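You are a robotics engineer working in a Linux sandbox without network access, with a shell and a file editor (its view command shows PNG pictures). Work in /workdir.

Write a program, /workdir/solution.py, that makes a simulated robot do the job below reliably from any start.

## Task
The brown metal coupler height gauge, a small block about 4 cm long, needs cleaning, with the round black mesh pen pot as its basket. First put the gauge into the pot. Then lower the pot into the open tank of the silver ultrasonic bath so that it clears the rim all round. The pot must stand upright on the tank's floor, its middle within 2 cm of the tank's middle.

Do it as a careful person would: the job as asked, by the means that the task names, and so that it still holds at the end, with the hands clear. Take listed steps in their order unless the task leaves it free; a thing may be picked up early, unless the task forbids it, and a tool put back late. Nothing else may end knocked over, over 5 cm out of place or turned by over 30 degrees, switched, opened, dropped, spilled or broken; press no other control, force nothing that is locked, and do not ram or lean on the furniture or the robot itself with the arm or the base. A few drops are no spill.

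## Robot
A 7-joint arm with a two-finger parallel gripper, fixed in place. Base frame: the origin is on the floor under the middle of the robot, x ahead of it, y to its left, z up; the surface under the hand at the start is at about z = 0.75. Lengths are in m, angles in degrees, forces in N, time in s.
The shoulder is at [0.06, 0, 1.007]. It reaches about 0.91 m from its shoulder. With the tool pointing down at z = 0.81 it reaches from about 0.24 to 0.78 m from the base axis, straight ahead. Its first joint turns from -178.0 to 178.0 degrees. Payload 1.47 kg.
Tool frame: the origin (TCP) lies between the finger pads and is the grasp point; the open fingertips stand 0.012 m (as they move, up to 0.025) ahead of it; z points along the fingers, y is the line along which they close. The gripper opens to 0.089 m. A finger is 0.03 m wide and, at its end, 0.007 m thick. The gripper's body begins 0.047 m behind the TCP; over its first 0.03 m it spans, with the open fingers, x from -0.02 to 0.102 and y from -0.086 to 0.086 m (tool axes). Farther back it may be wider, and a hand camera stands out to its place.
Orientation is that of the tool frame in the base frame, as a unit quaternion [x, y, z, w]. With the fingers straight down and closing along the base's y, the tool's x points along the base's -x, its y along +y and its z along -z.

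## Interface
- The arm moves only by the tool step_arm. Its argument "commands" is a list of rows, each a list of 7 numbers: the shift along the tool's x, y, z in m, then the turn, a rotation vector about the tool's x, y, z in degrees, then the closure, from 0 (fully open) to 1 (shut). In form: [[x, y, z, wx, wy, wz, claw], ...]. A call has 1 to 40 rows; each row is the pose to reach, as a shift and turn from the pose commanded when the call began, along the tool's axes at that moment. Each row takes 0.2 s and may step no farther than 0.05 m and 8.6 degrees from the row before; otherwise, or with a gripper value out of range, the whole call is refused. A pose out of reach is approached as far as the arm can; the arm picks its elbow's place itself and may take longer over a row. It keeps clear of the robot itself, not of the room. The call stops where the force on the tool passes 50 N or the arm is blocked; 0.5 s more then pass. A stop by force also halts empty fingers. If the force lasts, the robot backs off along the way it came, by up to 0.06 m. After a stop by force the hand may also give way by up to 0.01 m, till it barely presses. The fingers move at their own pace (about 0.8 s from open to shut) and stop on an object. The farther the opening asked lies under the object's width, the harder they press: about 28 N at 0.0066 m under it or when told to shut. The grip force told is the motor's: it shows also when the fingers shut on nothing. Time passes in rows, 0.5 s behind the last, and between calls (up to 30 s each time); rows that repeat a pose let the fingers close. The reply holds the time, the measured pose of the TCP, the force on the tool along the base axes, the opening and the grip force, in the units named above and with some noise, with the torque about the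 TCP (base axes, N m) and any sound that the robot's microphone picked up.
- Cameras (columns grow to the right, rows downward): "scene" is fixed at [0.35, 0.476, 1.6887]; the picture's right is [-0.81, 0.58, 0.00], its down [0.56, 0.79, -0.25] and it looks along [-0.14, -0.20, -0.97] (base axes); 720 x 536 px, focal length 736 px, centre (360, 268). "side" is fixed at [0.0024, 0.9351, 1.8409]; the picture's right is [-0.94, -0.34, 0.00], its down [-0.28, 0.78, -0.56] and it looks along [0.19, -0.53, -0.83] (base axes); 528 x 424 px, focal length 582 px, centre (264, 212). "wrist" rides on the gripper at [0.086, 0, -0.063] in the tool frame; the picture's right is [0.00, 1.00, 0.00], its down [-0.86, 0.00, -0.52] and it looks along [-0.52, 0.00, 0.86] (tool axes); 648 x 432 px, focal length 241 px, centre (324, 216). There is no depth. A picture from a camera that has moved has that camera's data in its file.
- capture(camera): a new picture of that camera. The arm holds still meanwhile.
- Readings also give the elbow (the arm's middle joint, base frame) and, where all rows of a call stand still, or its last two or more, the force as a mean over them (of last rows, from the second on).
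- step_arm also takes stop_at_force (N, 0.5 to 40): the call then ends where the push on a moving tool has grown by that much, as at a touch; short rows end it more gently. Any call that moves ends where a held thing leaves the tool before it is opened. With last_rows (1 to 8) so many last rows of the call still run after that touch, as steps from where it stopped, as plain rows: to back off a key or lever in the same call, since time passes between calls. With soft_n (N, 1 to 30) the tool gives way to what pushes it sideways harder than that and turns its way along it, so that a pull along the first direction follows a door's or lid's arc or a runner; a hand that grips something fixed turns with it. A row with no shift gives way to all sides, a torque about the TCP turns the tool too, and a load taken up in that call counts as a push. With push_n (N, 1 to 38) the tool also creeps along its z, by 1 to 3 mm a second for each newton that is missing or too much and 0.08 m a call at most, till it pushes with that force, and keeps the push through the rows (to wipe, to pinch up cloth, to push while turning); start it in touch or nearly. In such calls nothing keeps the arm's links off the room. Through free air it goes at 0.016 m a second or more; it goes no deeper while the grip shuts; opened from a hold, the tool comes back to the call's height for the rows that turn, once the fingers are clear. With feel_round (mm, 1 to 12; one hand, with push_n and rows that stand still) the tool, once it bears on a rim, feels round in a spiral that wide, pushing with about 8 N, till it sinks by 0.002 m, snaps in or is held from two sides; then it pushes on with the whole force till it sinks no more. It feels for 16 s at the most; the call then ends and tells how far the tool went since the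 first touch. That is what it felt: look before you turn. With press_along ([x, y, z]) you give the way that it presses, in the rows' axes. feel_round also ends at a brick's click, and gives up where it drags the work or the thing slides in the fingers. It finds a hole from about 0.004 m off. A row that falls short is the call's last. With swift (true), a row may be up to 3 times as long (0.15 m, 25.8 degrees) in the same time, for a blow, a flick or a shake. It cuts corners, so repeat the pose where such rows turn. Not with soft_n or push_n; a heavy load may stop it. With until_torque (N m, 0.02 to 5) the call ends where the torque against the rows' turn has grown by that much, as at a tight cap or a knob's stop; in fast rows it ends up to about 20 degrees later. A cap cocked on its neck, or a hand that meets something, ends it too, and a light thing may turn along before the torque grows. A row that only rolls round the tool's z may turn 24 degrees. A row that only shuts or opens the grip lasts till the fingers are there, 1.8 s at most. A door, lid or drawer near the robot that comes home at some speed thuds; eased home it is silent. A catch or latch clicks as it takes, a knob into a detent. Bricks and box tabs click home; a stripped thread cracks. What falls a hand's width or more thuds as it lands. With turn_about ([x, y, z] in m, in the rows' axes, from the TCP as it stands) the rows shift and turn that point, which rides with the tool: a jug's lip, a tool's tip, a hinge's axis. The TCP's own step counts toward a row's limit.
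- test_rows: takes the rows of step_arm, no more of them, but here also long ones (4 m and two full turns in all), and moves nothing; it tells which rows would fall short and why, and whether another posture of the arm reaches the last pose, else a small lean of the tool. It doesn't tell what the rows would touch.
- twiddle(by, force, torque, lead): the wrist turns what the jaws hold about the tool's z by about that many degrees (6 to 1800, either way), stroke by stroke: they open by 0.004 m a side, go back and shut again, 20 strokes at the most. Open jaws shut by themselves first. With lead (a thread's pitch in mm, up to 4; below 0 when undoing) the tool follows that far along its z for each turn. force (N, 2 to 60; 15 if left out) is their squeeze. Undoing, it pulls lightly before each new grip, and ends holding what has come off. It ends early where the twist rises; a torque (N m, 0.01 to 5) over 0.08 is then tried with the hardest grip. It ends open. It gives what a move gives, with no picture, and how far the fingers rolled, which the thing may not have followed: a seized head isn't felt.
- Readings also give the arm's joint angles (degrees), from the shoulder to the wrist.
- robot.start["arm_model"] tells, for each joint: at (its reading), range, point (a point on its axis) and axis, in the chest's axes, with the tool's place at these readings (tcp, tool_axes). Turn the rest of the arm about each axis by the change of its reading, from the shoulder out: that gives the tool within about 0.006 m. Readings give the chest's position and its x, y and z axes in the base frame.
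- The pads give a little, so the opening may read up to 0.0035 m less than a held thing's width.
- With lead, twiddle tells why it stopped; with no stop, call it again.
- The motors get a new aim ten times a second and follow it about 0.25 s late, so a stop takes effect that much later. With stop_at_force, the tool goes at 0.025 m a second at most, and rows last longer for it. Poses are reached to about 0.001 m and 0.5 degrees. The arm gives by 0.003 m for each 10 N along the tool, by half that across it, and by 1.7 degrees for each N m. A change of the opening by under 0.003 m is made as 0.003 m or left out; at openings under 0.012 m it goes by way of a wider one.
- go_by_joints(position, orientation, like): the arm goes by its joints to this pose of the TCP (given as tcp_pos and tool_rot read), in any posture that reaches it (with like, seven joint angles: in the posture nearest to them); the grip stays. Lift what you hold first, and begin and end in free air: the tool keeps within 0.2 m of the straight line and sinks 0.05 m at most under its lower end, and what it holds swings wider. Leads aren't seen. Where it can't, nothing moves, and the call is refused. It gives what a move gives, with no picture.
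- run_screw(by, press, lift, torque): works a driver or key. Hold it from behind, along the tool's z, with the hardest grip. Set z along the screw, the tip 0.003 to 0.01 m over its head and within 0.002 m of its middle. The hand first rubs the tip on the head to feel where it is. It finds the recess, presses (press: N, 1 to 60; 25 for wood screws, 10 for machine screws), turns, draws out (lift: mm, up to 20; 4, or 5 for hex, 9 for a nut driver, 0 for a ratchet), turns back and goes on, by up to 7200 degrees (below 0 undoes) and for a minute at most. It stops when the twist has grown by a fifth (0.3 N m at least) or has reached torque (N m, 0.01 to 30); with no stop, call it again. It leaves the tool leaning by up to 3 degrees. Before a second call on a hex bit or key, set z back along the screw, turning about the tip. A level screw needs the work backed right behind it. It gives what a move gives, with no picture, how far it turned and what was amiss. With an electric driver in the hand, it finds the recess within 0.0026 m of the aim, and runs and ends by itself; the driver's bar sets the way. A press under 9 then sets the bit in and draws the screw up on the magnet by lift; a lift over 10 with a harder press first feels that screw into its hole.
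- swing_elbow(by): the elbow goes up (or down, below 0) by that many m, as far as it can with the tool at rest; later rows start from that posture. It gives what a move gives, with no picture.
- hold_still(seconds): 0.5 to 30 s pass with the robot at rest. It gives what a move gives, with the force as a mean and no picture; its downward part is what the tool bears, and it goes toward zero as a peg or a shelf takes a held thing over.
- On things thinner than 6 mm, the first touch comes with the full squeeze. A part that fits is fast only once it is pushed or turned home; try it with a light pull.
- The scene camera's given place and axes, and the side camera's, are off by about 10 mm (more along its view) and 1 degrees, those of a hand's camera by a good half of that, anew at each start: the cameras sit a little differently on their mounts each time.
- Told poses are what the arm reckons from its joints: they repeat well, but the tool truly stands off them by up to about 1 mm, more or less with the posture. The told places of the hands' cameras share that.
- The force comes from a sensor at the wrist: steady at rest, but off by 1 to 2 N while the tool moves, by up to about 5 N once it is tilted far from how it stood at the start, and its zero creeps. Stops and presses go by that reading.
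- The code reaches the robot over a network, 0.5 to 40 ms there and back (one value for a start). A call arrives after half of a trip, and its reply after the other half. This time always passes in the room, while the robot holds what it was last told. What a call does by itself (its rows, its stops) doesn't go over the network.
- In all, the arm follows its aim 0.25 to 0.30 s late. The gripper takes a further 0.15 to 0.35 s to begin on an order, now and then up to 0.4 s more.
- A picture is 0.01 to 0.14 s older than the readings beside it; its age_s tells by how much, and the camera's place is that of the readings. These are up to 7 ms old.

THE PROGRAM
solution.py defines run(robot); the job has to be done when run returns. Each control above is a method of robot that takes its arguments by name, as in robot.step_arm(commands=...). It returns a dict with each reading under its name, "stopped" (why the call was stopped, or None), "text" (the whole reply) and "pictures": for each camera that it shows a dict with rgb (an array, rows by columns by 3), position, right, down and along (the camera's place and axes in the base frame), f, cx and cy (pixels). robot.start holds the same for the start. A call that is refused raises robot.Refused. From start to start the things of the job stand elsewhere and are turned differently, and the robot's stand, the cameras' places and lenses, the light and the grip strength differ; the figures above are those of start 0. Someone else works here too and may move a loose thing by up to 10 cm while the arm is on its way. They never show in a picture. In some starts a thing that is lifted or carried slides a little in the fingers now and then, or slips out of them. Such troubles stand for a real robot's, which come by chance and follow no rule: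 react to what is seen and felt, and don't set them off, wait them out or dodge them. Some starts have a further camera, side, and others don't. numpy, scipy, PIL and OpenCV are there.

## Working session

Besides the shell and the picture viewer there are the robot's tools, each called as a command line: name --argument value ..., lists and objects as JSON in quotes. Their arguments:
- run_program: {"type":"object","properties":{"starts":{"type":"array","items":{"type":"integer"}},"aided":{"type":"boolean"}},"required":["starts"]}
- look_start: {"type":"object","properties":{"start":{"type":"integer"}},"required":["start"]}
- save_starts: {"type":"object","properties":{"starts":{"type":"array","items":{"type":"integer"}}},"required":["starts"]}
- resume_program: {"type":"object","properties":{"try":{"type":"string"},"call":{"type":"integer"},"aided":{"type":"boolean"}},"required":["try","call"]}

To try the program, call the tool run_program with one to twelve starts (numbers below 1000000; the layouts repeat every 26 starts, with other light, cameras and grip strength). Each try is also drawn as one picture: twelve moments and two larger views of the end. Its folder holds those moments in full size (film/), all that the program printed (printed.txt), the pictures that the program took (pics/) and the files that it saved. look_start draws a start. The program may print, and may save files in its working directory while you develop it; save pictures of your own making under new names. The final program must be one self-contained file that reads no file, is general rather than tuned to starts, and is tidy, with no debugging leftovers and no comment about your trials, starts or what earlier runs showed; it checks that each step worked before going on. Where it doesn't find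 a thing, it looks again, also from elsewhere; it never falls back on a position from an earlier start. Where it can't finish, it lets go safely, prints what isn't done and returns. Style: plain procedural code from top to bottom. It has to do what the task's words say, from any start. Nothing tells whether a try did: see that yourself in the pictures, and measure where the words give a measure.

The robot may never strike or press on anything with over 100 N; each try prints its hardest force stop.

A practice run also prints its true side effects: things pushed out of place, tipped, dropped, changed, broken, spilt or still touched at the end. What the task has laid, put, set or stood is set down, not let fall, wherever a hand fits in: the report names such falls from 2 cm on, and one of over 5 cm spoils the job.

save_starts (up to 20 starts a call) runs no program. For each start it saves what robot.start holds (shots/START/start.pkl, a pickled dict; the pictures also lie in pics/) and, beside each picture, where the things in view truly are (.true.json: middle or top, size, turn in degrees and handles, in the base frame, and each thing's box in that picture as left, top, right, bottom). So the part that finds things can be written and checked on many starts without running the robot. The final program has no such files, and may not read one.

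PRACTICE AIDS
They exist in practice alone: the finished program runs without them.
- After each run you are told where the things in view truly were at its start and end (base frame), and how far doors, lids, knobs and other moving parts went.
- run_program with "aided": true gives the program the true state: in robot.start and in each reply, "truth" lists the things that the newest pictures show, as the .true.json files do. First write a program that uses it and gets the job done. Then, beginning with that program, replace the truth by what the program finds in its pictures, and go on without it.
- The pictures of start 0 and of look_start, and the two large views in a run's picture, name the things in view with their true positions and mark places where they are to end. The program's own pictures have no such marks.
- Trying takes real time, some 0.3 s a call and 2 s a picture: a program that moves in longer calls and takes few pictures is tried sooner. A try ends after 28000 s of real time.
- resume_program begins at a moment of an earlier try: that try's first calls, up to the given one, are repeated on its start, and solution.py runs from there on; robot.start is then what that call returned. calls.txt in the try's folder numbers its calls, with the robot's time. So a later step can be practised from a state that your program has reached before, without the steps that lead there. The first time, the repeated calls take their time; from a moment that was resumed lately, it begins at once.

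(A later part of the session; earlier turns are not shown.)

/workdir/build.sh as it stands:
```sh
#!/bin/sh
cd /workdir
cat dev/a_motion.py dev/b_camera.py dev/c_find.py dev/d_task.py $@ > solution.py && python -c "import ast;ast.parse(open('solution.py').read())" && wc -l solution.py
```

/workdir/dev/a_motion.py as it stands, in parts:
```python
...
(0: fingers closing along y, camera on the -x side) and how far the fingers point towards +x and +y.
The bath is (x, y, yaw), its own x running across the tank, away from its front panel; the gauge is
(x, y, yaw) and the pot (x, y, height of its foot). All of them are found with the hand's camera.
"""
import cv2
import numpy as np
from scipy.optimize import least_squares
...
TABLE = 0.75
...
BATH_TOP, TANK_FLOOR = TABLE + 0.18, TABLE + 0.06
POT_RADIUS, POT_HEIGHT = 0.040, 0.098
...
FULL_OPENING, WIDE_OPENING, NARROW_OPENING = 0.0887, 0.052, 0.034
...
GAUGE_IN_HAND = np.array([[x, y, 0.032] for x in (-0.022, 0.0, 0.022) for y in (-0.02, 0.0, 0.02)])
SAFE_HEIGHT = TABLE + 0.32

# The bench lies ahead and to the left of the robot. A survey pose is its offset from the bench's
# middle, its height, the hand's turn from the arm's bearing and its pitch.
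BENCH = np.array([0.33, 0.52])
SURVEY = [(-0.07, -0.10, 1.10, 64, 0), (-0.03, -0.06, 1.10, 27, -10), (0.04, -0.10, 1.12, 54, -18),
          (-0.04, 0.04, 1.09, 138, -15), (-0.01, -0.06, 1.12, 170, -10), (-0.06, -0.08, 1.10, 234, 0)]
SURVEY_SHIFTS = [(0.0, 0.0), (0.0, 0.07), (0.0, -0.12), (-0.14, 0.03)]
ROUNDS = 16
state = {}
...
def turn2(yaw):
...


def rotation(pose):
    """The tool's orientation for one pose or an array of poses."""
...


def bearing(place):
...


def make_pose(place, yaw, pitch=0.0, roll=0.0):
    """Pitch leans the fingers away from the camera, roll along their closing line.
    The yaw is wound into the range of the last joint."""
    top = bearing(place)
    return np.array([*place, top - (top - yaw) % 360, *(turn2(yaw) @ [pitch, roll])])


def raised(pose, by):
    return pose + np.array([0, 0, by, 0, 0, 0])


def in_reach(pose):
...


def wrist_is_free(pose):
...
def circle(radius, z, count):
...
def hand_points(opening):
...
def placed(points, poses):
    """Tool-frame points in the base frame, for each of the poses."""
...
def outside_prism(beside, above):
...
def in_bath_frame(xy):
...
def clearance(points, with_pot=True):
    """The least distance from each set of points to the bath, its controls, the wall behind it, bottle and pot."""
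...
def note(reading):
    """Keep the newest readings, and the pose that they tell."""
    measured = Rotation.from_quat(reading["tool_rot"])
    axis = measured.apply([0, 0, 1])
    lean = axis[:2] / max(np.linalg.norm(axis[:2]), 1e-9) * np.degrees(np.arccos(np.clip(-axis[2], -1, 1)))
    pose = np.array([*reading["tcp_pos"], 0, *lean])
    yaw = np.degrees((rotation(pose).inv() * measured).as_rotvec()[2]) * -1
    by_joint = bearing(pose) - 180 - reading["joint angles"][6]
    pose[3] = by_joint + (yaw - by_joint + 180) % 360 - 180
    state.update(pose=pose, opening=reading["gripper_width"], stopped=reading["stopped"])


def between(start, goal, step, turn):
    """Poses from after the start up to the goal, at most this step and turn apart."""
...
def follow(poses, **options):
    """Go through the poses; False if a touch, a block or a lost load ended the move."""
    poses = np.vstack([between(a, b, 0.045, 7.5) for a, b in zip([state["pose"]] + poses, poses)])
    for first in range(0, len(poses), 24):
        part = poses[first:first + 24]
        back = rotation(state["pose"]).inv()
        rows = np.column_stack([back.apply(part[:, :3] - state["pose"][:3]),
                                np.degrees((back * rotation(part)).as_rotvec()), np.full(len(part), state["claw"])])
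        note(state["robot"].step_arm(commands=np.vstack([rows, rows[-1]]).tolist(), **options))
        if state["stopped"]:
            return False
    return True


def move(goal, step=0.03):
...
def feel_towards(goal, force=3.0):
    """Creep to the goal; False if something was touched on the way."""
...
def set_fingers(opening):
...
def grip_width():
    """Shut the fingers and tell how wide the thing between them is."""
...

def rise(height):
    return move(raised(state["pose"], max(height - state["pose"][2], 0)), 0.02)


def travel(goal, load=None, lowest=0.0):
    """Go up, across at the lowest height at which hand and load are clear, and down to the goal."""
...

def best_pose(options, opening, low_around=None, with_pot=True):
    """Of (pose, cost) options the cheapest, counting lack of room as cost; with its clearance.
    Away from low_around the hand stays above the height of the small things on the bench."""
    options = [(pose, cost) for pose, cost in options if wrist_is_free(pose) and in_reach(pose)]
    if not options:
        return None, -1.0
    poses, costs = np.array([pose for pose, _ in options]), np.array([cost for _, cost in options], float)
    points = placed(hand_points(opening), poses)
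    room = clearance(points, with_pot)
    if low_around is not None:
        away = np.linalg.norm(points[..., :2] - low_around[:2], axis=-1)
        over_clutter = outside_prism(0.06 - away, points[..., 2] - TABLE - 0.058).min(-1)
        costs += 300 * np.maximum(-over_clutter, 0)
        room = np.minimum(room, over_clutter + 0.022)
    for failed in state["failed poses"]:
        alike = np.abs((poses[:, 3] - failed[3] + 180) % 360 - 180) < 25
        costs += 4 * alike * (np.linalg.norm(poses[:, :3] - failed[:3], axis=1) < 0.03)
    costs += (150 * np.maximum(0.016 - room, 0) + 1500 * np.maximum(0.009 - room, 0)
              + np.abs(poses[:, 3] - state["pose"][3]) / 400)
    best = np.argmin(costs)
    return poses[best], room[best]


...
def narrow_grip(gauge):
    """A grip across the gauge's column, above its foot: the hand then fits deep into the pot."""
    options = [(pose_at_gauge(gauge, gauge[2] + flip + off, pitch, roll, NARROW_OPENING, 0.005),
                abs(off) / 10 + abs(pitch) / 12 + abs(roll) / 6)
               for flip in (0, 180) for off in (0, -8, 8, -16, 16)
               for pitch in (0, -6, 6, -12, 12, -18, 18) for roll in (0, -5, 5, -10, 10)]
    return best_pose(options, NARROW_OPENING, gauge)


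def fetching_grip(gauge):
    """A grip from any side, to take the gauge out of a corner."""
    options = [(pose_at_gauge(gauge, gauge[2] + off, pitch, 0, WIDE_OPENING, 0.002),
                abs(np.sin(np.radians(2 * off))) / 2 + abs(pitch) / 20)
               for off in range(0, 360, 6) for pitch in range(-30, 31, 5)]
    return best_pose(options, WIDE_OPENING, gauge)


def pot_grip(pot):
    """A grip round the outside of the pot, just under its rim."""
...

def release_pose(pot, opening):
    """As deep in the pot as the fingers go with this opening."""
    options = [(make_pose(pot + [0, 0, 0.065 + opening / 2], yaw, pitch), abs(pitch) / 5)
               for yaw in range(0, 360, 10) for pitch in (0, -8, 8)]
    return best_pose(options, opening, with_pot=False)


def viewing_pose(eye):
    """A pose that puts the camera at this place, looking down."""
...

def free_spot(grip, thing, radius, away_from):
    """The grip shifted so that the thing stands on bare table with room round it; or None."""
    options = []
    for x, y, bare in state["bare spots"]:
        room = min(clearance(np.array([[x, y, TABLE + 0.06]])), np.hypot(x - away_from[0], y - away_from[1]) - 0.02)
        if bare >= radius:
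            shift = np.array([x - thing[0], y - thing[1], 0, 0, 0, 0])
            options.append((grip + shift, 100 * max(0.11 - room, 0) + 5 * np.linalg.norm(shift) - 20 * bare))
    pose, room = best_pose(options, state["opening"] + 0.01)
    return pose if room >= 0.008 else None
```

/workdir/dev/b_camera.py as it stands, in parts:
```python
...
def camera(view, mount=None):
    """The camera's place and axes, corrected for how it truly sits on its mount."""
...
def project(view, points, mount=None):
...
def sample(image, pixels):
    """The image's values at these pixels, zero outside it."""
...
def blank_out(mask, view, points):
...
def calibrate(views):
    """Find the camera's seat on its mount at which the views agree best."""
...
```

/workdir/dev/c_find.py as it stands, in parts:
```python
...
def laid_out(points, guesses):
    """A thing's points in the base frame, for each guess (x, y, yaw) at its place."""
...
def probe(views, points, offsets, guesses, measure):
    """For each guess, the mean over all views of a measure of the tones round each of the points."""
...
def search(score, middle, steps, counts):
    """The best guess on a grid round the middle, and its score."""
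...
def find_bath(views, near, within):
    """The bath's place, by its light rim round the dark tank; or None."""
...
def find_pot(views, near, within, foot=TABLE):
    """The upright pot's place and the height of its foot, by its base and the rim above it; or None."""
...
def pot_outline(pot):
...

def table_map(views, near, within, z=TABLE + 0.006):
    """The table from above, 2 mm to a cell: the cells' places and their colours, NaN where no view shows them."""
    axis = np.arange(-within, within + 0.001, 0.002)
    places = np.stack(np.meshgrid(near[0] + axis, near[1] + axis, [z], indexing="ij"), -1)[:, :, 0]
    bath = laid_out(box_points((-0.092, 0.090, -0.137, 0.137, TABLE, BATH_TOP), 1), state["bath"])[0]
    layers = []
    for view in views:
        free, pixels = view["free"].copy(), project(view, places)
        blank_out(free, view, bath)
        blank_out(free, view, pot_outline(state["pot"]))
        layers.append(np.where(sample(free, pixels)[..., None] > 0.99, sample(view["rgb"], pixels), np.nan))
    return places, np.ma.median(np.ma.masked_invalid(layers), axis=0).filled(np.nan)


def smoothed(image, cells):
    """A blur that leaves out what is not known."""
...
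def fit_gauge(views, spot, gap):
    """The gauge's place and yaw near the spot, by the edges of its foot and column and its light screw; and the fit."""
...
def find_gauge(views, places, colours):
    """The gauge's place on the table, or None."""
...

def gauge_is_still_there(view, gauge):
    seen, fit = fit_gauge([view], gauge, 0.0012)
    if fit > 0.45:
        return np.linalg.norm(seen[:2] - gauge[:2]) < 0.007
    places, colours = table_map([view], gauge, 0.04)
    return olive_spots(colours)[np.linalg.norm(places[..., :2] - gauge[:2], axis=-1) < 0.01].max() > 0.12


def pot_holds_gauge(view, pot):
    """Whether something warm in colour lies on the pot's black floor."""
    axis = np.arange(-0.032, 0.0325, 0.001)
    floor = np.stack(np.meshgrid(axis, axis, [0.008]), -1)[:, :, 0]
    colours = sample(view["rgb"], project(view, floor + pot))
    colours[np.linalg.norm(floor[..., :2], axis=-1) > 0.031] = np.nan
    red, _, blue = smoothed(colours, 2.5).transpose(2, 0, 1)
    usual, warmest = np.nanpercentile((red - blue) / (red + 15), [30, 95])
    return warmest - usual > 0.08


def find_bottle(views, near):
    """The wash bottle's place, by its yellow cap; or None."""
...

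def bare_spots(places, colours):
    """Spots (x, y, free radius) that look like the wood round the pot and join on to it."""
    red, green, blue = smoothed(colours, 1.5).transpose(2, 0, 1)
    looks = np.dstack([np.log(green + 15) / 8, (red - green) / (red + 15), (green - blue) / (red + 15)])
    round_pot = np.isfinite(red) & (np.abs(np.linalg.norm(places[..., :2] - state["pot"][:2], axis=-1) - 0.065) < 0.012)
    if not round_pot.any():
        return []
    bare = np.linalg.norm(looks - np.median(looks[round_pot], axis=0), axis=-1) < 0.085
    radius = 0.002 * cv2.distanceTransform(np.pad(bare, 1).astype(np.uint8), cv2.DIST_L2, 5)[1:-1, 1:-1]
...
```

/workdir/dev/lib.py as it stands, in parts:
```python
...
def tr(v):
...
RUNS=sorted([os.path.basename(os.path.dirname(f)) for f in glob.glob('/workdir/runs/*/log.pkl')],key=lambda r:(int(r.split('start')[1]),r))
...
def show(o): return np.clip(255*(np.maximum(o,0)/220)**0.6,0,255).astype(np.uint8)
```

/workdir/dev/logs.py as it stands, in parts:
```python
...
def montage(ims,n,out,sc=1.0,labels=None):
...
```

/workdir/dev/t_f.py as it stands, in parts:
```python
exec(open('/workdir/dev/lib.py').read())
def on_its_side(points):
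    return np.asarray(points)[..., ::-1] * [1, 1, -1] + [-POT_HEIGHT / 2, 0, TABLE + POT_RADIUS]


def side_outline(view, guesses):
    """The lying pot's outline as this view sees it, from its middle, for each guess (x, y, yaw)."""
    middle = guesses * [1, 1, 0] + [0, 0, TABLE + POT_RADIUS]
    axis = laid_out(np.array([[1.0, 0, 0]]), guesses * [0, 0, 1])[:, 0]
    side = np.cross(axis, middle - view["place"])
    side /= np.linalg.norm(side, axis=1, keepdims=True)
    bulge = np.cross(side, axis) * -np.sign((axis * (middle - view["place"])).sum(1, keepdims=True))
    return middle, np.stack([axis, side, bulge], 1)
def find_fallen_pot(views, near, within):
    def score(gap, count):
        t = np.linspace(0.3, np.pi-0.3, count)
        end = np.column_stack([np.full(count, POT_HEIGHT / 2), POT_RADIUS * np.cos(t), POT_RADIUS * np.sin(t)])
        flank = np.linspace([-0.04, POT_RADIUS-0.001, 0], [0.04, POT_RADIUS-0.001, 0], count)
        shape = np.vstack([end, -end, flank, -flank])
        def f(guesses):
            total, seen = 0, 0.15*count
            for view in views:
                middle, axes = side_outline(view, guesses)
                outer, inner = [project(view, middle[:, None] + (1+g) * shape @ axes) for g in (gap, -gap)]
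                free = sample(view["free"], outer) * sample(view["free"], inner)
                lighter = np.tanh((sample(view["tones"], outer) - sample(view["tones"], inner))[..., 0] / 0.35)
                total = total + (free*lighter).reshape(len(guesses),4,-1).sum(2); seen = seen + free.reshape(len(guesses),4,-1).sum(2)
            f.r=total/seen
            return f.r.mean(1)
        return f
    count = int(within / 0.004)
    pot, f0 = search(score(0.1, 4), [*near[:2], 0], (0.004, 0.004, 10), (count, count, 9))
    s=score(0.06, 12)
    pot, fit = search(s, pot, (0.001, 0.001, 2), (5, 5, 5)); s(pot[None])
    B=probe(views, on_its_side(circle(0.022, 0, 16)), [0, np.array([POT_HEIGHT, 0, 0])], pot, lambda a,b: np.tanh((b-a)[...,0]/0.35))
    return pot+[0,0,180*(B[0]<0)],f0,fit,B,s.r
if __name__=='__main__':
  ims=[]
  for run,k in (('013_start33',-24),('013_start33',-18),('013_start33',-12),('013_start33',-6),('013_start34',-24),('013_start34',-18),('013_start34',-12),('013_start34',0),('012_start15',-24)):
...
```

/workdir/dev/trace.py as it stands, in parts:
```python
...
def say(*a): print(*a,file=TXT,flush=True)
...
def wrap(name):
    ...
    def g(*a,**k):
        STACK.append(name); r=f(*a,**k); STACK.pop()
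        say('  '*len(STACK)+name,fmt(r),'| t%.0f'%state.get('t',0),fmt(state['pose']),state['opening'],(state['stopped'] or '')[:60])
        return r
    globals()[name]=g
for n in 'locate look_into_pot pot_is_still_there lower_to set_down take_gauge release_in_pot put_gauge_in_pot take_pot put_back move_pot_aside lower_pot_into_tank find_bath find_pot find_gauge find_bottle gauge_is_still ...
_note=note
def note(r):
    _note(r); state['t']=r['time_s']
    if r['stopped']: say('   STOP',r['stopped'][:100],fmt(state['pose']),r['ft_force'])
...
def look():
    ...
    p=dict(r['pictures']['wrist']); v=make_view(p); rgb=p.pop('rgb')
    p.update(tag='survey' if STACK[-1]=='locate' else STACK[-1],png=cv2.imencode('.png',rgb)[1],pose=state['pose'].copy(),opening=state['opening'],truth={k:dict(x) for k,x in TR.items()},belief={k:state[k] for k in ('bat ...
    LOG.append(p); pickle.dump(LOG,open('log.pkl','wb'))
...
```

```bash
cd /workdir; python - <<'E'
def sub(s,a,b,n=1):
    assert s.count(a)>=1,a
    return s.replace(a,b)
p='dev/a_motion.py'; s=open(p).read()
s=sub(s,'''The bath is (x, y, yaw), its own x running across the tank, away from its front panel; the gauge is
(x, y, yaw) and the pot (x, y, height of its foot). All of them are found with the hand's camera.
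''','''The bath is (x, y, yaw), its own x running across the tank, away from its front panel; the gauge is
(x, y, yaw), the pot (x, y, height of its foot) and a fallen pot (x, y, the way its mouth points).
All of them are found with the hand's camera.
''')
s=sub(s,'''def make_pose(place, yaw, pitch=0.0, roll=0.0):''','''def spin(axes, *angles):
    return Rotation.from_euler(axes, angles, degrees=True)


def make_pose(place, yaw, pitch=0.0, roll=0.0):''')
s=sub(s,'''def raised(pose, by):
    return pose + np.array([0, 0, by, 0, 0, 0])
''','''def pose_of(place, turn):
    """The pose for a place and an orientation of the tool."""
    axis = turn.apply([0, 0, 1])
    lean = turn2(np.degrees(np.arctan2(axis[1], axis[0])))[:, 0] * np.degrees(np.arccos(np.clip(-axis[2], -1, 1)))
    yaw = -np.degrees((rotation([*place, 0, *lean]).inv() * turn).as_rotvec()[2])
    return np.array([*make_pose(place, yaw)[:4], *lean])


def raised(pose, by):
    return pose + np.array([0, 0, by, 0, 0, 0])


def backed(pose, by):
    return pose - np.pad(rotation(pose).apply([0, 0, by]), (0, 3))
''')
a=s.index('    measured = Rotation.from_quat'); b=s.index('    by_joint =')
s=s[:a]+'''    pose = pose_of(reading["tcp_pos"], Rotation.from_quat(reading["tool_rot"]))
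'''+s[b:]
s=sub(s,'''    pose[3] = by_joint + (yaw - by_joint + 180) % 360 - 180
    state.update(pose=pose, opening=reading["gripper_width"], stopped=reading["stopped"])''','''    pose[3] = by_joint + (pose[3] - by_joint + 180) % 360 - 180
    state.update(pose=pose, joints=reading["joint angles"], opening=reading["gripper_width"], stopped=reading["stopped"])''')
s=sub(s,'''False if a touch, a block or a lost load ended the move."""''','''False if a touch, a lost load or the end of the arm's reach cut the move short."""''')
s=sub(s,'''        if state["stopped"]:
            return False
''','''        if state["stopped"] or len(between(state["pose"], part[-1], 0.006, 4)) > 1:
            return False
''')
s=sub(s,'''def rise(height):''','''def grip(least):
    """Take hold of a thing at least this wide and ease the squeeze; False if there is none."""
    width = grip_width()
    if width >= least:
        set_fingers(width - 0.004)
    return width >= least


def straighten_arm():
    """Bring the elbow back over the line from the shoulder to the hand, from which it strays in long turns."""
    pose, joints = state["pose"], state["joints"]
    if abs(joints[2]) + abs(joints[4]) > 40:
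        like = [bearing(pose), -20, 0, 110, 0, 80, bearing(pose) - 180 - pose[3]]
        with suppress(state["robot"].Refused):
            note(state["robot"].go_by_joints(position=pose[:3].tolist(), orientation=rotation(pose).as_quat().tolist(),
                                             like=np.array(like).tolist()))


def rise(height):''')
s=sub(s,'import cv2\n','from contextlib import suppress\n\nimport cv2\n')
a=s.index('def best_pose'); b=s.index('    for failed in state["failed poses"]')
s=s[:a]+'''def best_pose(options, opening, with_pot=True):
    """Of (pose, cost) options the cheapest, counting lack of room as cost; with its clearance.
    All but the fingers stays above the height of the small things on the bench."""
    options = [(pose, cost) for pose, cost in options if wrist_is_free(pose) and in_reach(pose)]
    if not options:
        return None, -1.0
    poses, costs = np.array([pose for pose, _ in options]), np.array([cost for _, cost in options], float)
    points = placed(hand_points(opening), poses)
    away = np.linalg.norm(points[..., :2] - poses[:, None, :2], axis=-1)
    over_clutter = outside_prism(0.06 - away, points[..., 2] - TABLE - 0.058).min(-1)
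    room = np.minimum(clearance(points, with_pot), over_clutter + 0.022)
    costs += 300 * np.maximum(-over_clutter, 0)
'''+s[b:]
s=sub(s,'best_pose(options, NARROW_OPENING, gauge)','best_pose(options, NARROW_OPENING)')
s=sub(s,'best_pose(options, WIDE_OPENING, gauge)','best_pose(options, WIDE_OPENING)')
s=sub(s,'''def release_pose(''','''def fallen_grip(fallen):
    """A grip round the fallen pot, from over its mouth if there is room, so that a quarter turn stands it up."""
    options = []
    for pitch, along in ((-10, 0), (0, 0), (15, 0.02), (35, 0.034), (45, 0.034), (55, 0.034)):
        place = laid_out(np.array([[along, 0, TABLE + POT_RADIUS]]), fallen)[0, 0]
        options += [(backed(pose_of(place, spin("ZXY", fallen[2], roll, pitch) * rotation([0, 0, 0, flip, 0, 0])), 0.004),
                     4 * (pitch < 30) + abs(roll) / 15 + abs(pitch - 45) / 40)
                    for roll in range(-32, 33, 8) for flip in (0, 180)]
    return best_pose(options, FULL_OPENING)


def release_pose(''')
a=s.index('def free_spot')
s=s[:a]+'''def free_spot(grips, radius, away_from):
    """Of grips on a thing at the origin, one shifted to bare table with room round it; and that spot, or None twice."""
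    spots = []
    for x, y, bare in state["bare spots"]:
        room = min(clearance(np.array([[x, y, TABLE + 0.06]])), np.hypot(x - away_from[0], y - away_from[1]) - 0.02)
        if bare >= radius:
            spots.append((100 * max(0.11 - room, 0) + 5 * np.linalg.norm(state["pose"][:2] - [x, y]) - 20 * bare, x, y))
    options = [(pose_of(grip[:3] + [x, y, 0], rotation(grip)), cost) for cost, x, y in sorted(spots)[:60] for grip in grips]
    pose, room = best_pose(options, state["opening"] + 0.01)
    return pose if room >= 0.008 else None
'''
s=sub(s,'; and that spot, or None twice."""','; or None."""')
open(p,'w').write(s)

p='dev/c_find.py'; s=open(p).read()
s=sub(s,'''def table_map(''','''def on_its_side(points):
    """Points of a pot at the origin as they lie once it has fallen, its mouth towards +x."""
    return points[:, ::-1] * [1, 1, -1] + [-POT_HEIGHT / 2, 0, TABLE + POT_RADIUS]


def find_fallen_pot(views, near, within):
    """The place of the pot lying on its side, by its dark shape and its darker base; or None."""
    def score(gap, count):
        arc = circle(POT_RADIUS, POT_HEIGHT / 2, 2 * count + 2)[1:count + 1]
        flank = np.linspace([POT_RADIUS - 0.001, 0, -0.04], [POT_RADIUS - 0.001, 0, 0.04], count)
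        outline = np.vstack([arc, -arc, flank, -flank])

        def darker_inside(guesses):
            middle = guesses * [1, 1, 0] + [0, 0, TABLE + POT_RADIUS]
            axis = laid_out(np.eye(3)[:1], guesses * [0, 0, 1])[:, 0]
            total, seen = 0, 0.15 * len(outline)
            for view in views:
                sight = middle - view["place"]
                side = np.cross(axis, sight) / np.linalg.norm(np.cross(axis, sight), axis=1, keepdims=True)
                bulge = np.cross(axis, side) * np.sign((axis * sight).sum(1, keepdims=True))
                shape = outline @ np.stack([side, bulge, axis], 1)
                outer, inner = (project(view, middle[:, None] + size * shape) for size in (1 + gap, 1 - gap))
                free = sample(view["free"], outer) * sample(view["free"], inner)
                step = (sample(view["tones"], outer) - sample(view["tones"], inner))[..., 0]
                total, seen = total + (free * np.tanh(step / 0.35)).sum(1), seen + free.sum(1)
            return total / seen
        return darker_inside

    count = int(within / 0.004)
    pot, _ = search(score(0.1, 4), [*near[:2], 0], (0.004, 0.004, 10), (count, count, 9))
    pot, fit = search(score(0.06, 12), pot, (0.001, 0.001, 2), (5, 5, 5))
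    mouth_ahead = probe(views, on_its_side(circle(0.022, 0, 16)), [0, np.array([POT_HEIGHT, 0, 0])], pot,
                        lambda behind, ahead: np.tanh((ahead - behind)[..., 0] / 0.35))[0]
    return pot + [0, 0, 180 * (mouth_ahead < 0)] if fit > 0.54 else None


def table_map(''')
s=sub(s,'''        blank_out(free, view, pot_outline(state["pot"]))
''','''        if state["pot"] is not None:
            blank_out(free, view, pot_outline(state["pot"]))
''')
a=s.index('def gauge_is_still_there'); b=s.index('def pot_holds_gauge')
s=s[:a]+s[b:]
s=sub(s,'def bare_spots(places, colours):','def bare_spots(places, colours, pot):')
s=sub(s,'places[..., :2] - state["pot"][:2], axis=-1) - 0.065)','places[..., :2] - pot[:2], axis=-1) - 0.07)')
open(p,'w').write(s)
E
cat > dev/d_task.py <<'E'


# ---------------------------------------------------------------- looking round

def survey(middle):
    """Pictures of the bench from six sides."""
    rise(SAFE_HEIGHT)
    set_fingers(NARROW_OPENING)
    views = []
    for x, y, z, turn, pitch in SURVEY:
        place = [middle[0] + x, middle[1] + y, z]
        move(make_pose(place, bearing(place) - turn, pitch), 0.04)
        views.append(look())
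        straighten_arm()
    return views


def locate(with_gauge):
    """Survey the bench, from elsewhere if need be, until the bath, the pot and, if asked, the gauge are found."""
    for shift in SURVEY_SHIFTS:
        middle = BENCH + shift
        views = survey(middle)
        if not state["mount"].any():
            calibrate(views)
        state.update(bath=find_bath(views, middle, 0.3), pot=None, fallen=None, gauge=None)
        if state["bath"] is None:
            continue
        state["pot"] = find_pot(views, middle, 0.3)
        if state["pot"] is None:
            state["pot"] = find_pot(views, state["bath"], 0.075, TANK_FLOOR)
        if state["pot"] is None:
            state["fallen"] = find_fallen_pot(views, middle, 0.26)
        pot = state["fallen"] if state["pot"] is None else state["pot"]
        if pot is None:
            continue
        places, colours = table_map(views, middle, 0.3)
        state.update({"bottle": find_bottle(views, middle), "gauge": find_gauge(views, places, colours),
                      "bare spots": bare_spots(places, colours, pot)})
        if state["gauge"] is not None or state["fallen"] is not None or not with_gauge:
            return True
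    return False


def look_into_pot():
    """Find the pot anew from straight above; that view, or None if the pot is not there."""
    for _ in range(3):
        pot = state["pot"]
        pose, room = viewing_pose(pot + [0, 0, POT_HEIGHT + 0.18])
        if room < 0.005:
            break
        state["pot"], view = (pot, look()) if travel(pose) else (None, None)
        if view is not None:
            state["pot"] = find_pot([view], pot, 0.11, pot[2])
        if state["pot"] is None:
            state["failed poses"].append(pose)
            break
        if np.linalg.norm(state["pot"] - pot) < 0.012:
            return view
    state["pot"] = None
    return None


def pot_is_still_there():
    """Look from close by; the pot's place is refined, or forgotten if it has gone."""
    pot, seen = state["pot"], find_pot([look()], state["pot"], 0.012, state["pot"][2])
    state["pot"] = (pot + seen) / 2 if seen is not None and np.linalg.norm(seen - pot) < 0.007 else None
    return state["pot"] is not None


def gauge_is_still_there():
    return fit_gauge([look()], state["gauge"], 0.0012)[1] > 0.3


# ---------------------------------------------------------------- handling

def lower_to(pose, slack):
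    """Creep down to the pose. Where something is met more than the slack above it, go back up and tell so."""
    start = state["pose"]
    if feel_towards(pose) or state["pose"][2] < pose[2] + slack:
        return True
    state["failed poses"].append(pose)
    move(start, 0.01)
    return False


def close_on(pose, least):
    """Creep down to the pose and grip a thing at least this wide; else open again, go back up and tell so."""
    start, opening = state["pose"], state["opening"]
    if not lower_to(pose, 0.004):
        return False
    if grip(least):
        return True
    state["failed poses"].append(pose)
    set_fingers(opening)
    move(start, 0.01)
    return False


def set_down(pose, load, opening):
    """Carry the load to the pose and lower it until it stands; False if it is still held."""
    if travel(raised(pose, 0.03), load, lowest=pose[2] + 0.07):
        if feel_towards(raised(pose, -0.012)) or state["pose"][2] > pose[2] + 0.022:
            rise(pose[2] + 0.03)
        else:
            set_fingers(opening)
            rise(pose[2] + 0.06)
            return True
    return grip_width() < 0.004


def let_go():
    """Lower whatever is held onto what is under it, and free the hand."""
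    if grip_width() > 0.004:
        feel_towards(raised(state["pose"], TABLE + 0.02 - state["pose"][2]))
        set_fingers(state["opening"] + 0.011)


def put_down(load, opening, *poses):
    """Set the load down at the first of these poses that serves, or else where it is."""
    if not any(set_down(pose, load, opening) for pose in poses if pose is not None):
        let_go()


def take_gauge(pose, opening):
    """Grip the gauge at this pose; False if it has gone or is not between the fingers."""
    set_fingers(opening)
    return (travel(raised(pose, 0.11)) and gauge_is_still_there()
            and lower_to(raised(pose, 0.045), 0.002) and gauge_is_still_there() and close_on(pose, 0.005))


def release_in_pot():
    """Lower the held gauge into the pot as far as the hand fits and let go; False if it is still held."""
    opening = state["opening"] + 0.007
    pose, room = release_pose(state["pot"], opening)
    if room > 0.003 and travel(raised(pose, 0.07), GAUGE_IN_HAND) and pot_is_still_there():
        pose[:2] = state["pot"][:2]
        if lower_to(pose, 0.01):
            set_fingers(opening)
            rise(pose[2] + 0.08)
            return True
    return grip_width() < 0.004


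def put_gauge_in_pot():
    """One step towards having the gauge in the pot. From a tight corner it is first brought into the open."""
    gauge, opening = state["gauge"], NARROW_OPENING
    pose, room = narrow_grip(gauge)
    if room < 0.008:
        opening = WIDE_OPENING
        pose, room = fetching_grip(gauge)
    if room < 0.005:
        move_pot_aside(gauge)
    elif take_gauge(pose, opening):
        if state["opening"] > 0.026:
            spot = free_spot([pose - np.pad(gauge[:2], (0, 4))], 0.03, state["pot"])
            put_down(GAUGE_IN_HAND, opening, spot, pose)
        elif not release_in_pot():
            put_down(GAUGE_IN_HAND, opening, pose)


def take_pot():
    """Grip the pot; the grip's pose and the pot's outline in the tool frame, or None."""
    pose, room = pot_grip(state["pot"])
    if room < 0.003:
        return None
    set_fingers(FULL_OPENING)
    if not (travel(raised(pose, 0.06)) and pot_is_still_there()):
        return None
    pose[:2] = state["pot"][:2]
    if not close_on(pose, 0.07):
        return None
    outline = rotation(pose).inv().apply(pot_outline(state["pot"]) - pose[:3])
    state["pot"] = None
    return pose, outline


def move_pot_aside(gauge):
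    """Stand the pot on bare table away from the gauge."""
    held = take_pot()
    if held is not None:
        pose, outline = held
        put_down(outline, FULL_OPENING, free_spot([pose * [0, 0, 1, 1, 1, 1]], 0.045, gauge), pose)


def stand_pot_up():
    """One step towards having the fallen pot upright. From a tight corner it is first laid in the open."""
    fallen, state["fallen"] = state["fallen"], None
    pose, room = fallen_grip(fallen)
    if room < 0.003:
        return
    set_fingers(FULL_OPENING)
    if not travel(backed(pose, 0.09), lowest=TABLE + 0.17):
        state["failed poses"].append(pose)
    elif close_on(pose, 0.07):
        points = laid_out(on_its_side(pot_outline(np.zeros(3))), fallen)[0]
        offset, back = pose[:3] - points.mean(0), spin("Z", -fallen[2])
        if (back * rotation(pose)).apply([0, 0, 1])[0] < -0.5:
            height, turns = POT_HEIGHT / 2, [spin("ZY", yaw, -90) * back for yaw in range(0, 360, 20)]
        else:
            height, turns = POT_RADIUS, [spin("ZX", state["bath"][2] - 90, roll) * back for roll in range(-30, 31, 15)]
        grips = [pose_of(turn.apply(offset) + [0, 0, TABLE + height], turn * rotation(pose)) for turn in turns]
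        spot = free_spot(grips, 0.05, fallen if state["gauge"] is None else state["gauge"])
        put_down(rotation(pose).inv().apply(points - pose[:3]), FULL_OPENING, spot, pose)


def lower_pot_into_tank():
    """One try at standing the pot in the middle of the tank, with the fingers along the tank's length."""
    foot = state["pot"][2]
    held = take_pot()
    if held is None:
        return
    pose, outline = held

    def in_tank():
        x, y, yaw = state["bath"]
        return make_pose([x, y, pose[2] - foot + TANK_FLOOR], yaw, (pose[4:] @ turn2(pose[3]))[0])

    ready = foot == TANK_FLOOR
    for _ in range(0 if ready else 3):
        if not travel(raised(in_tank(), BATH_TOP - TANK_FLOOR + 0.035), outline):
            break
        view = look()
        blank_out(view["free"], view, placed(outline, state["pose"])[0])
        bath = find_bath([view], state["bath"], 0.12)
        if bath is None:
            break
        ready, state["bath"] = np.linalg.norm(bath[:2] - state["bath"][:2]) < 0.01, bath
        if ready:
            break
    if ready and set_down(in_tank(), outline, FULL_OPENING):
        state["pot"] = np.array([*state["bath"][:2], TANK_FLOOR])
    elif grip_width() > 0.004:
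        put_down(outline, FULL_OPENING, pose)


def do_job():
    """Look into the pot and take the step that is due, until all is done; what is amiss, or None."""
    for _ in range(ROUNDS):
        if state["pot"] is None and state["fallen"] is None and not locate(with_gauge=False):
            return "the bath or the pot was not found"
        if state["fallen"] is not None:
            stand_pot_up()
            continue
        view = look_into_pot()
        if view is None:
            continue
        state["loaded"] = pot_holds_gauge(view, state["pot"])
        if not state["loaded"]:
            if state["gauge"] is None and not locate(with_gauge=True):
                return "the gauge was not found"
            if state["pot"] is not None:
                put_gauge_in_pot()
            state["gauge"] = None
        elif state["pot"][2] == TANK_FLOOR and np.linalg.norm(in_bath_frame(state["pot"][:2])) < 0.012:
            return None
        else:
            lower_pot_into_tank()
    return "too many tries failed"


def run(robot):
    state.update({"robot": robot, "claw": 0.0, "mount": np.zeros(6), "bath": None, "bottle": None, "pot": None,
                  "fallen": None, "gauge": None, "loaded": False, "bare spots": [], "failed poses": []})
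    note(robot.start)
    try:
        amiss = do_job()
    except robot.Refused as refusal:
        amiss = f"a move was refused ({refusal})"
    if amiss is None:
        print("Done: the gauge is in the pot, and the pot stands in the middle of the tank.")
        return
    let_go()
    rise(SAFE_HEIGHT)
    left = "the pot does not stand in the tank's middle" if state["loaded"] else "the gauge is not in the pot in the tank"
    print(f"Not done: {left}; {amiss}.")
E
python - <<'E'
p='/workdir/dev/trace.py'; s=open(p).read()
s=s.replace("put_back move_pot_aside","put_down let_go stand_pot_up find_fallen_pot fallen_grip close_on move_pot_aside").replace("travel grip_width'","travel grip'")
s=s.replace("state['opening'],(state['stopped'] or '')[:60])","state['opening'],'F',state.get('F'),'j',[round(state['joints'][k]) for k in (0,2,4,6)],(state['stopped'] or '')[:40])")
s=s.replace("_note(r); state['t']=r['time_s']","_note(r); state['t']=r['time_s']; state['F']=r['grasp_force']\n    for k in r:\n        if 'reach' in k: say('   SHORT',r[k])")
s=s.replace("('bath','pot','gauge','bottle')","('bath','pot','gauge','bottle','fallen')")
open(p,'w').write(s)
E
./build.sh dev/trace.py; cat > dev/t_f2.py <<'E'
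exec(open('/workdir/dev/lib.py').read())
for run,k in (('013_start33',-24),('013_start34',-24)):
    V=views(run); S=V[k:][:6]; t=time.time()
    f=find_fallen_pot(S,BENCH,0.26); print(f,time.time()-t)
    state.update({'bath':find_bath(S,BENCH,.3),'pot':None,'failed poses':[],'opening':.078}); state['bottle']=find_bottle(S,BENCH)
    pl,co=table_map(S,BENCH,.3); state['bare spots']=bare_spots(pl,co,f); print(len(state['bare spots']),(state['bare spots'][:,2]>=.05).sum())
    t=time.time(); pose,room=fallen_grip(f); print(pose,room,time.time()-t)
    points = laid_out(on_its_side(pot_outline(np.zeros(3))), f)[0]
    offset, back = pose[:3] - points.mean(0), spin("Z", -f[2]); print((back * rotation(pose)).apply([0, 0, 1]))
    height, turns = POT_HEIGHT / 2, [spin("ZY", yaw, -90) * back for yaw in range(0, 360, 20)]
    grips = [pose_of(turn.apply(offset) + [0, 0, TABLE + height], turn * rotation(pose)) for turn in turns]
    state['pose']=pose; print(free_spot(grips,.05,f),time.time()-t)
E
python dev/t_f2.py
```

```text
1006 solution.py
[ 0.289  0.462 94.   ] 3.366468906402588
229 75
[   0.2856    0.4981    0.7931 -271.0745   16.3754  -34.3516] 0.0036225189780288714 0.03173327445983887
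[[-0.5736 -0.2258 -0.7874]]Traceback (most recent call last):
  File "/workdir/dev/t_f2.py", line 11, in <module>
    grips = [pose_of(turn.apply(offset) + [0, 0, TABLE + height], turn * rotation(pose)) for turn in turns]
             ~~~~~~~^^^^^^^^^^^^^^^^^^^^^^^^^^^^^^^^^^^^^^^^^^^^^^^^^^^^^^^^^^^^^^^^^^^^
  File "/workdir/dev/a_motion.py", line 70, in pose_of
    lean = turn2(np.degrees(np.arctan2(axis[1], axis[0])))[:, 0] * np.degrees(np.arccos(np.clip(-axis[2], -1, 1)))
                                       ~~~~^^^
IndexError: index 1 is out of bounds for axis 0 with size 1
```

```bash
cd /workdir; python - <<'E'
def sub(s,a,b):
    assert s.count(a)>=1,a
    return s.replace(a,b)
p='dev/a_motion.py'; s=open(p).read()
s=sub(s,'''def spin(axes, *angles):
    return Rotation.from_euler(axes, angles, degrees=True)''','''def spin(yaw, roll=0, pitch=0):
    return Rotation.from_euler("ZXY", [yaw, roll, pitch], degrees=True)''')
s=sub(s,'spin("ZXY", fallen[2]','spin(fallen[2]')
open(p,'w').write(s)
for p in ('dev/d_task.py','dev/t_f2.py'):
    s=open(p).read()
    s=s.replace('spin("Z", ','spin(').replace('spin("ZY", yaw, -90)','spin(yaw, pitch=-90)').replace('spin("ZX", ','spin(')
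    open(p,'w').write(s)
E
cat >> dev/t_f2.py <<'E'
    for pitch, along in ((-10, 0), (0, 0), (15, 0.02), (35, 0.034), (45, 0.034), (55, 0.034)):
        place = laid_out(np.array([[along, 0, TABLE + POT_RADIUS]]), f)[0, 0]
        for flip in (0,180):
            out=[]
            for roll in range(-40,1,8):
                pose=backed(pose_of(place, spin(f[2], roll, pitch) * rotation([0, 0, 0, flip, 0, 0])), 0.004)
                P=placed(hand_points(FULL_OPENING),pose)
                away = np.linalg.norm(P[..., :2] - pose[:2], axis=-1)
                oc = outside_prism(0.06 - away, P[..., 2] - TABLE - 0.058).min()
                out.append('%d:%3.0f/%3.0f/%2.0f%s'%(roll,1000*clearance(P)[0],1000*oc,1000*(P[...,2].min()-TABLE),' ' if in_reach(pose) and wrist_is_free(pose) else 'x'))
            print(pitch,flip,'  '.join(out))
E
python dev/t_f2.py
```

```text
[ 0.289  0.462 94.   ] 3.591440200805664
229 75
[   0.2856    0.4981    0.7931 -271.0745   16.3754  -34.3516] 0.0036225189780288714 0.03584694862365723
[-0.5736 -0.2258 -0.7874]
None 0.2753875255584717
-10 0 -40: 21/-31/-1   -32: 17/-27/ 4   -24: 10/-15/ 9   -16:  1/ -9/15   -8:-10/ -3/22   0:-13/ -1/29 
-10 180 -40: 21/-31/-1   -32: 17/-27/ 4   -24: 10/-15/ 9   -16:  1/ -9/15   -8:-10/ -3/22   0:-13/ -1/29 
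0 0 -40: 22/-29/ 1   -32: 19/-25/ 6   -24: 11/-15/12   -16:  2/ -6/18   -8: -8/ -2/25   0:-13/ -1/32 
0 180 -40: 22/-29/ 1   -32: 19/-25/ 6   -24: 11/-15/12   -16:  2/ -6/18   -8: -8/ -2/25   0:-13/ -1/32 
15 0 -40: 23/-32/-2   -32: 20/-28/ 3   -24: 13/-16/ 8   -16:  4/-11/14   -8: -6/ -3/21   0:-14/ -1/28 
15 180 -40: 23/-32/-2   -32: 20/-28/ 3   -24: 13/-16/ 8   -16:  4/-11/14   -8: -6/ -3/21   0:-14/ -1/28 
35 0 -40: 22/-37/-5x  -32: 18/-28/-1x  -24: 11/-24/ 5   -16:  4/-15/11   -8: -5/-10/17   0:-13/ -3/24 
35 180 -40: 22/-37/-5   -32: 18/-28/-1   -24: 11/-26/ 5   -16:  4/-24/11   -8: -5/-22/17   0:-13/-20/24 
45 0 -40: 20/-41/-6x  -32: 17/-33/-2x  -24:  9/-28/ 4x  -16:  2/-18/ 9   -8: -5/-15/16   0: -9/ -6/23x
45 180 -40: 20/-46/-6   -32: 17/-46/-2   -24:  9/-45/ 4   -16:  2/-45/ 9   -8: -5/-43/15   0: -9/-41/17x
55 0 -40: 19/-46/-7x  -32: 14/-38/-2x  -24:  7/-29/ 3x  -16:  1/-23/ 9x  -8: -4/-17/15x  0: -8/-14/22x
55 180 -40: 19/-62/-7x  -32: 14/-63/-5x  -24:  7/-64/-6x  -16:  1/-65/-7x  -8: -4/-64/-6x  0: -8/-62/-4x
[ 0.302  0.508 80.   ] 3.3843023777008057
252 79
[  0.3003   0.5076   0.7936 -97.8693  25.1771   6.0154] 0.002177011381737509 0.022411108016967773
[ 0.1736 -0.4006 -0.8997]
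None 0.25095224380493164
-10 0 -40: 12/-31/-1x  -32:  8/-27/ 4x  -24:  2/-15/ 9x  -16: -7/ -9/15x  -8:-14/ -3/22x  0:-14/ -1/29x
-10 180 -40: 12/-31/-1   -32:  8/-27/ 4   -24:  2/-15/ 9   -16: -7/ -9/15   -8:-14/ -3/22   0:-14/ -1/29 
0 0 -40: 11/-29/ 1x  -32:  7/-25/ 6x  -24:  1/-15/12x  -16: -9/ -6/18x  -8:-14/ -2/25x  0:-13/ -1/32x
0 180 -40: 11/-29/ 1   -32:  7/-25/ 6   -24:  1/-15/12   -16: -9/ -6/18   -8:-14/ -2/25   0:-13/ -1/32 
15 0 -40:  5/-32/-2x  -32:  1/-28/ 3x  -24: -6/-16/ 8x  -16:-13/-11/14x  -8:-14/ -3/21x  0:-14/ -1/28x
15 180 -40:  5/-32/-2   -32:  1/-28/ 3   -24: -6/-16/ 8   -16:-13/-11/14   -8:-14/ -3/21   0:-14/ -1/28 
35 0 -40:  0/-37/-5x  -32: -5/-28/-1x  -24:-14/-24/ 5x  -16:-15/-15/11x  -8:-14/-10/17x  0:-14/ -3/24x
35 180 -40:  0/-37/-5x  -32: -5/-28/-1x  -24:-14/-26/ 5x  -16:-15/-24/11x  -8:-14/-22/17x  0:-14/-20/24x
45 0 -40: -1/-41/-6x  -32: -9/-33/-2x  -24:-14/-28/ 4x  -16:-15/-18/ 9x  -8:-15/-15/16x  0:-14/ -6/23x
45 180 -40: -1/-46/-6x  -32: -9/-46/-2x  -24:-14/-45/ 4x  -16:-15/-45/ 9x  -8:-15/-43/15x  0:-14/-41/17x
55 0 -40: -5/-46/-7x  -32:-13/-38/-2x  -24:-15/-29/ 3x  -16:-15/-23/ 9x  -8:-15/-17/15x  0:-14/-14/22x
55 180 -40: -5/-62/-7x  -32:-13/-63/-5x  -24:-15/-64/-6x  -16:-15/-65/-7x  -8:-15/-64/-6x  0:-14/-62/-4x
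```

```bash
cd /workdir; python - <<'E'
def sub(s,a,b):
    assert s.count(a)>=1,a
    return s.replace(a,b)
p='dev/a_motion.py'; s=open(p).read()
s=sub(s,'''    away = np.linalg.norm(points[..., :2] - poses[:, None, :2], axis=-1)
    over_clutter = outside_prism(0.06 - away, points[..., 2] - TABLE - 0.058).min(-1)
''','''    beside = np.maximum(0.06 - np.linalg.norm(points[..., :2] - poses[:, None, :2], axis=-1), bare_radius(points))
    over_clutter = outside_prism(beside, points[..., 2] - TABLE - 0.058).min(-1)
''')
s=sub(s,'All but the fingers stays above the height of the small things on the bench.','Except over bare table, all but the fingers stays above the height of the small things on the bench.')
s=sub(s,'''def best_pose(''','''def bare_radius(points):
    """How far the table is bare round each of the points; below zero where it is not."""
    places, radius = state["bare map"]
    return sample(radius + 0.1, (points[..., 1::-1] - places[0, 0, 1::-1]) / CELL) - 0.1


def best_pose(''')
s=sub(s,'SAFE_HEIGHT = TABLE + 0.32\n','SAFE_HEIGHT = TABLE + 0.32\nCELL = 0.002\n')
a=s.index('    for pitch, along in ((-10'); b=s.index('def release_pose')
s=s[:a]+'''    for pitch, along, most_roll, flips in ((-10, 0, 35, (0, 180)), (0, 0, 38, (0, 180)), (15, 0.02, 32, (0, 180)),
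                                           (34, 0.034, 26, (180,)), (44, 0.034, 26, (0, 180)), (54, 0.034, 24, (0,))):
        place = laid_out(np.array([[along, 0, TABLE + POT_RADIUS]]), fallen)[0, 0]
        options += [(backed(pose_of(place, spin(fallen[2], roll, pitch) * rotation([0, 0, 0, flip, 0, 0])), 0.004),
                     4 * (pitch < 30) + abs(roll) / 15 + abs(pitch - 44) / 40)
                    for roll in np.linspace(-most_roll, most_roll, 13) for flip in flips]
    return best_pose(options, FULL_OPENING)


'''+s[b:]
a=s.index('    spots = []\n'); b=s.index('    pose, room = best_pose(options, state["opening"] + 0.01)')
s=s[:a]+'''    spots = state["bare map"][0][::6, ::6].reshape(-1, 3) * [1, 1, 0]
    spots = spots[bare_radius(spots) >= radius]
    room = np.minimum(clearance(spots[:, None] + [0, 0, TABLE + 0.06]),
                      np.linalg.norm(spots[:, :2] - away_from[:2], axis=1) - 0.02)
    costs = (100 * np.maximum(0.11 - room, 0) + 5 * np.linalg.norm(spots[:, :2] - state["pose"][:2], axis=1)
             - 20 * bare_radius(spots))
    options = [(pose_of(grip[:3] + spots[k], rotation(grip)), costs[k]) for k in costs.argsort()[:80] for grip in grips]
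'''+s[b:]
open(p,'w').write(s)
p='dev/c_find.py'; s=open(p).read()
a=s.index('def bare_spots')
s=s[:a]+'''def bare_map(places, colours, pot):
    """For each cell, how far inside the bare table it lies: what looks like the wood round the pot and joins on to it."""
    red, green, blue = smoothed(colours, 1.5).transpose(2, 0, 1)
    looks = np.dstack([np.log(green + 15) / 8, (red - green) / (red + 15), (green - blue) / (red + 15)])
    round_pot = np.isfinite(red) & (np.abs(np.linalg.norm(places[..., :2] - pot[:2], axis=-1) - 0.07) < 0.012)
    wood = np.linalg.norm(looks - np.median(looks[round_pot], axis=0), axis=-1) < 0.085
    _, patches = cv2.connectedComponents(cv2.morphologyEx(wood.astype(np.uint8), cv2.MORPH_OPEN, np.ones((7, 7))))
    bare = np.isin(patches, patches[round_pot]) & (patches > 0)
    inside, outside = (cv2.distanceTransform(np.pad(part, 1).astype(np.uint8), cv2.DIST_L2, 5) for part in (bare, ~bare))
    return places, CELL * (inside - outside)[1:-1, 1:-1]
'''
s=sub(s,'within + 0.001, 0.002)','within + CELL / 2, CELL)')
s=sub(s,'The table from above, 2 mm to a cell: the','The table from above: the')
open(p,'w').write(s)
p='dev/d_task.py'; s=open(p).read()
s=sub(s,'"bare spots": bare_spots(places, colours, pot)','"bare map": bare_map(places, colours, pot)')
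s=sub(s,'"bare spots": [], ','')
open(p,'w').write(s)
E
cat > dev/t_f2.py <<'E'
exec(open('/workdir/dev/lib.py').read())
ims=[]
for run,k in (('013_start33',-24),('013_start34',-24)):
    V=views(run); S=V[k:][:6]; t=time.time()
    f=find_fallen_pot(S,BENCH,0.26); print(f,time.time()-t)
    state.update({'bath':find_bath(S,BENCH,.3),'pot':None,'failed poses':[],'opening':.078}); state['bottle']=find_bottle(S,BENCH)
    pl,co=table_map(S,BENCH,.3); state['bare map']=bare_map(pl,co,f)
    im=show(np.nan_to_num(co)); im[...,2][state['bare map'][1]>0]=255; ims+=[show(np.nan_to_num(co)),im]
    t=time.time(); pose,room=fallen_grip(f); print(pose,room,time.time()-t)
    points = laid_out(on_its_side(pot_outline(np.zeros(3))), f)[0]
    offset, back = pose[:3] - points.mean(0), spin(-f[2]); print((back * rotation(pose)).apply([0, 0, 1]))
    state['pose']=pose
    for height, turns in((POT_HEIGHT / 2, [spin(yaw, pitch=-90) * back for yaw in range(0, 360, 20)]),(POT_RADIUS, [spin(state["bath"][2] - 90, roll) * back for roll in range(-30, 31, 15)])):
        grips = [pose_of(turn.apply(offset) + [0, 0, TABLE + height], turn * rotation(pose)) for turn in turns]
        print(free_spot(grips,.05,f),time.time()-t)
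for run in RUNS:
  if run[:3]=='013' and run[-2:] in('26','27','29','30','32','20'):
    V=views(run); S=V[:6]; b,p,g=tr(S[-1]); state.update(bath=b,pot=p)
    pl,co=table_map(S,BENCH,.3); m=bare_map(pl,co,p)[1]
    im=show(np.nan_to_num(co)); im[...,2][m>0]=255; ims+=[im]
montage(ims,5,'/workdir/m.png')
E
python dev/t_f2.py
```

```text
[ 0.289  0.462 94.   ] 3.8449487686157227
[  0.2853   0.4981   0.7931 -92.6966  21.393  -33.3294] 0.009111584633377384 0.04326653480529785
[-0.5592 -0.3061 -0.7705]
[   0.2573    0.6008    0.8352 -101.6667   11.3242   54.8431] 0.3611319065093994
[   0.2695    0.5678    0.7933 -267.4482    7.3288   34.1082] 0.43375301361083984
[ 0.302  0.508 80.   ] 3.683239221572876
[  0.3      0.5076   0.7934 -97.3921  30.2341   5.2715] 0.006857450137056714 0.027330636978149414
[ 0.1736 -0.4799 -0.8599]
None 0.3206973075866699
[   0.2579    0.3527    0.7939 -270.0729    0.8249  -10.0003] 0.3821268081665039
```

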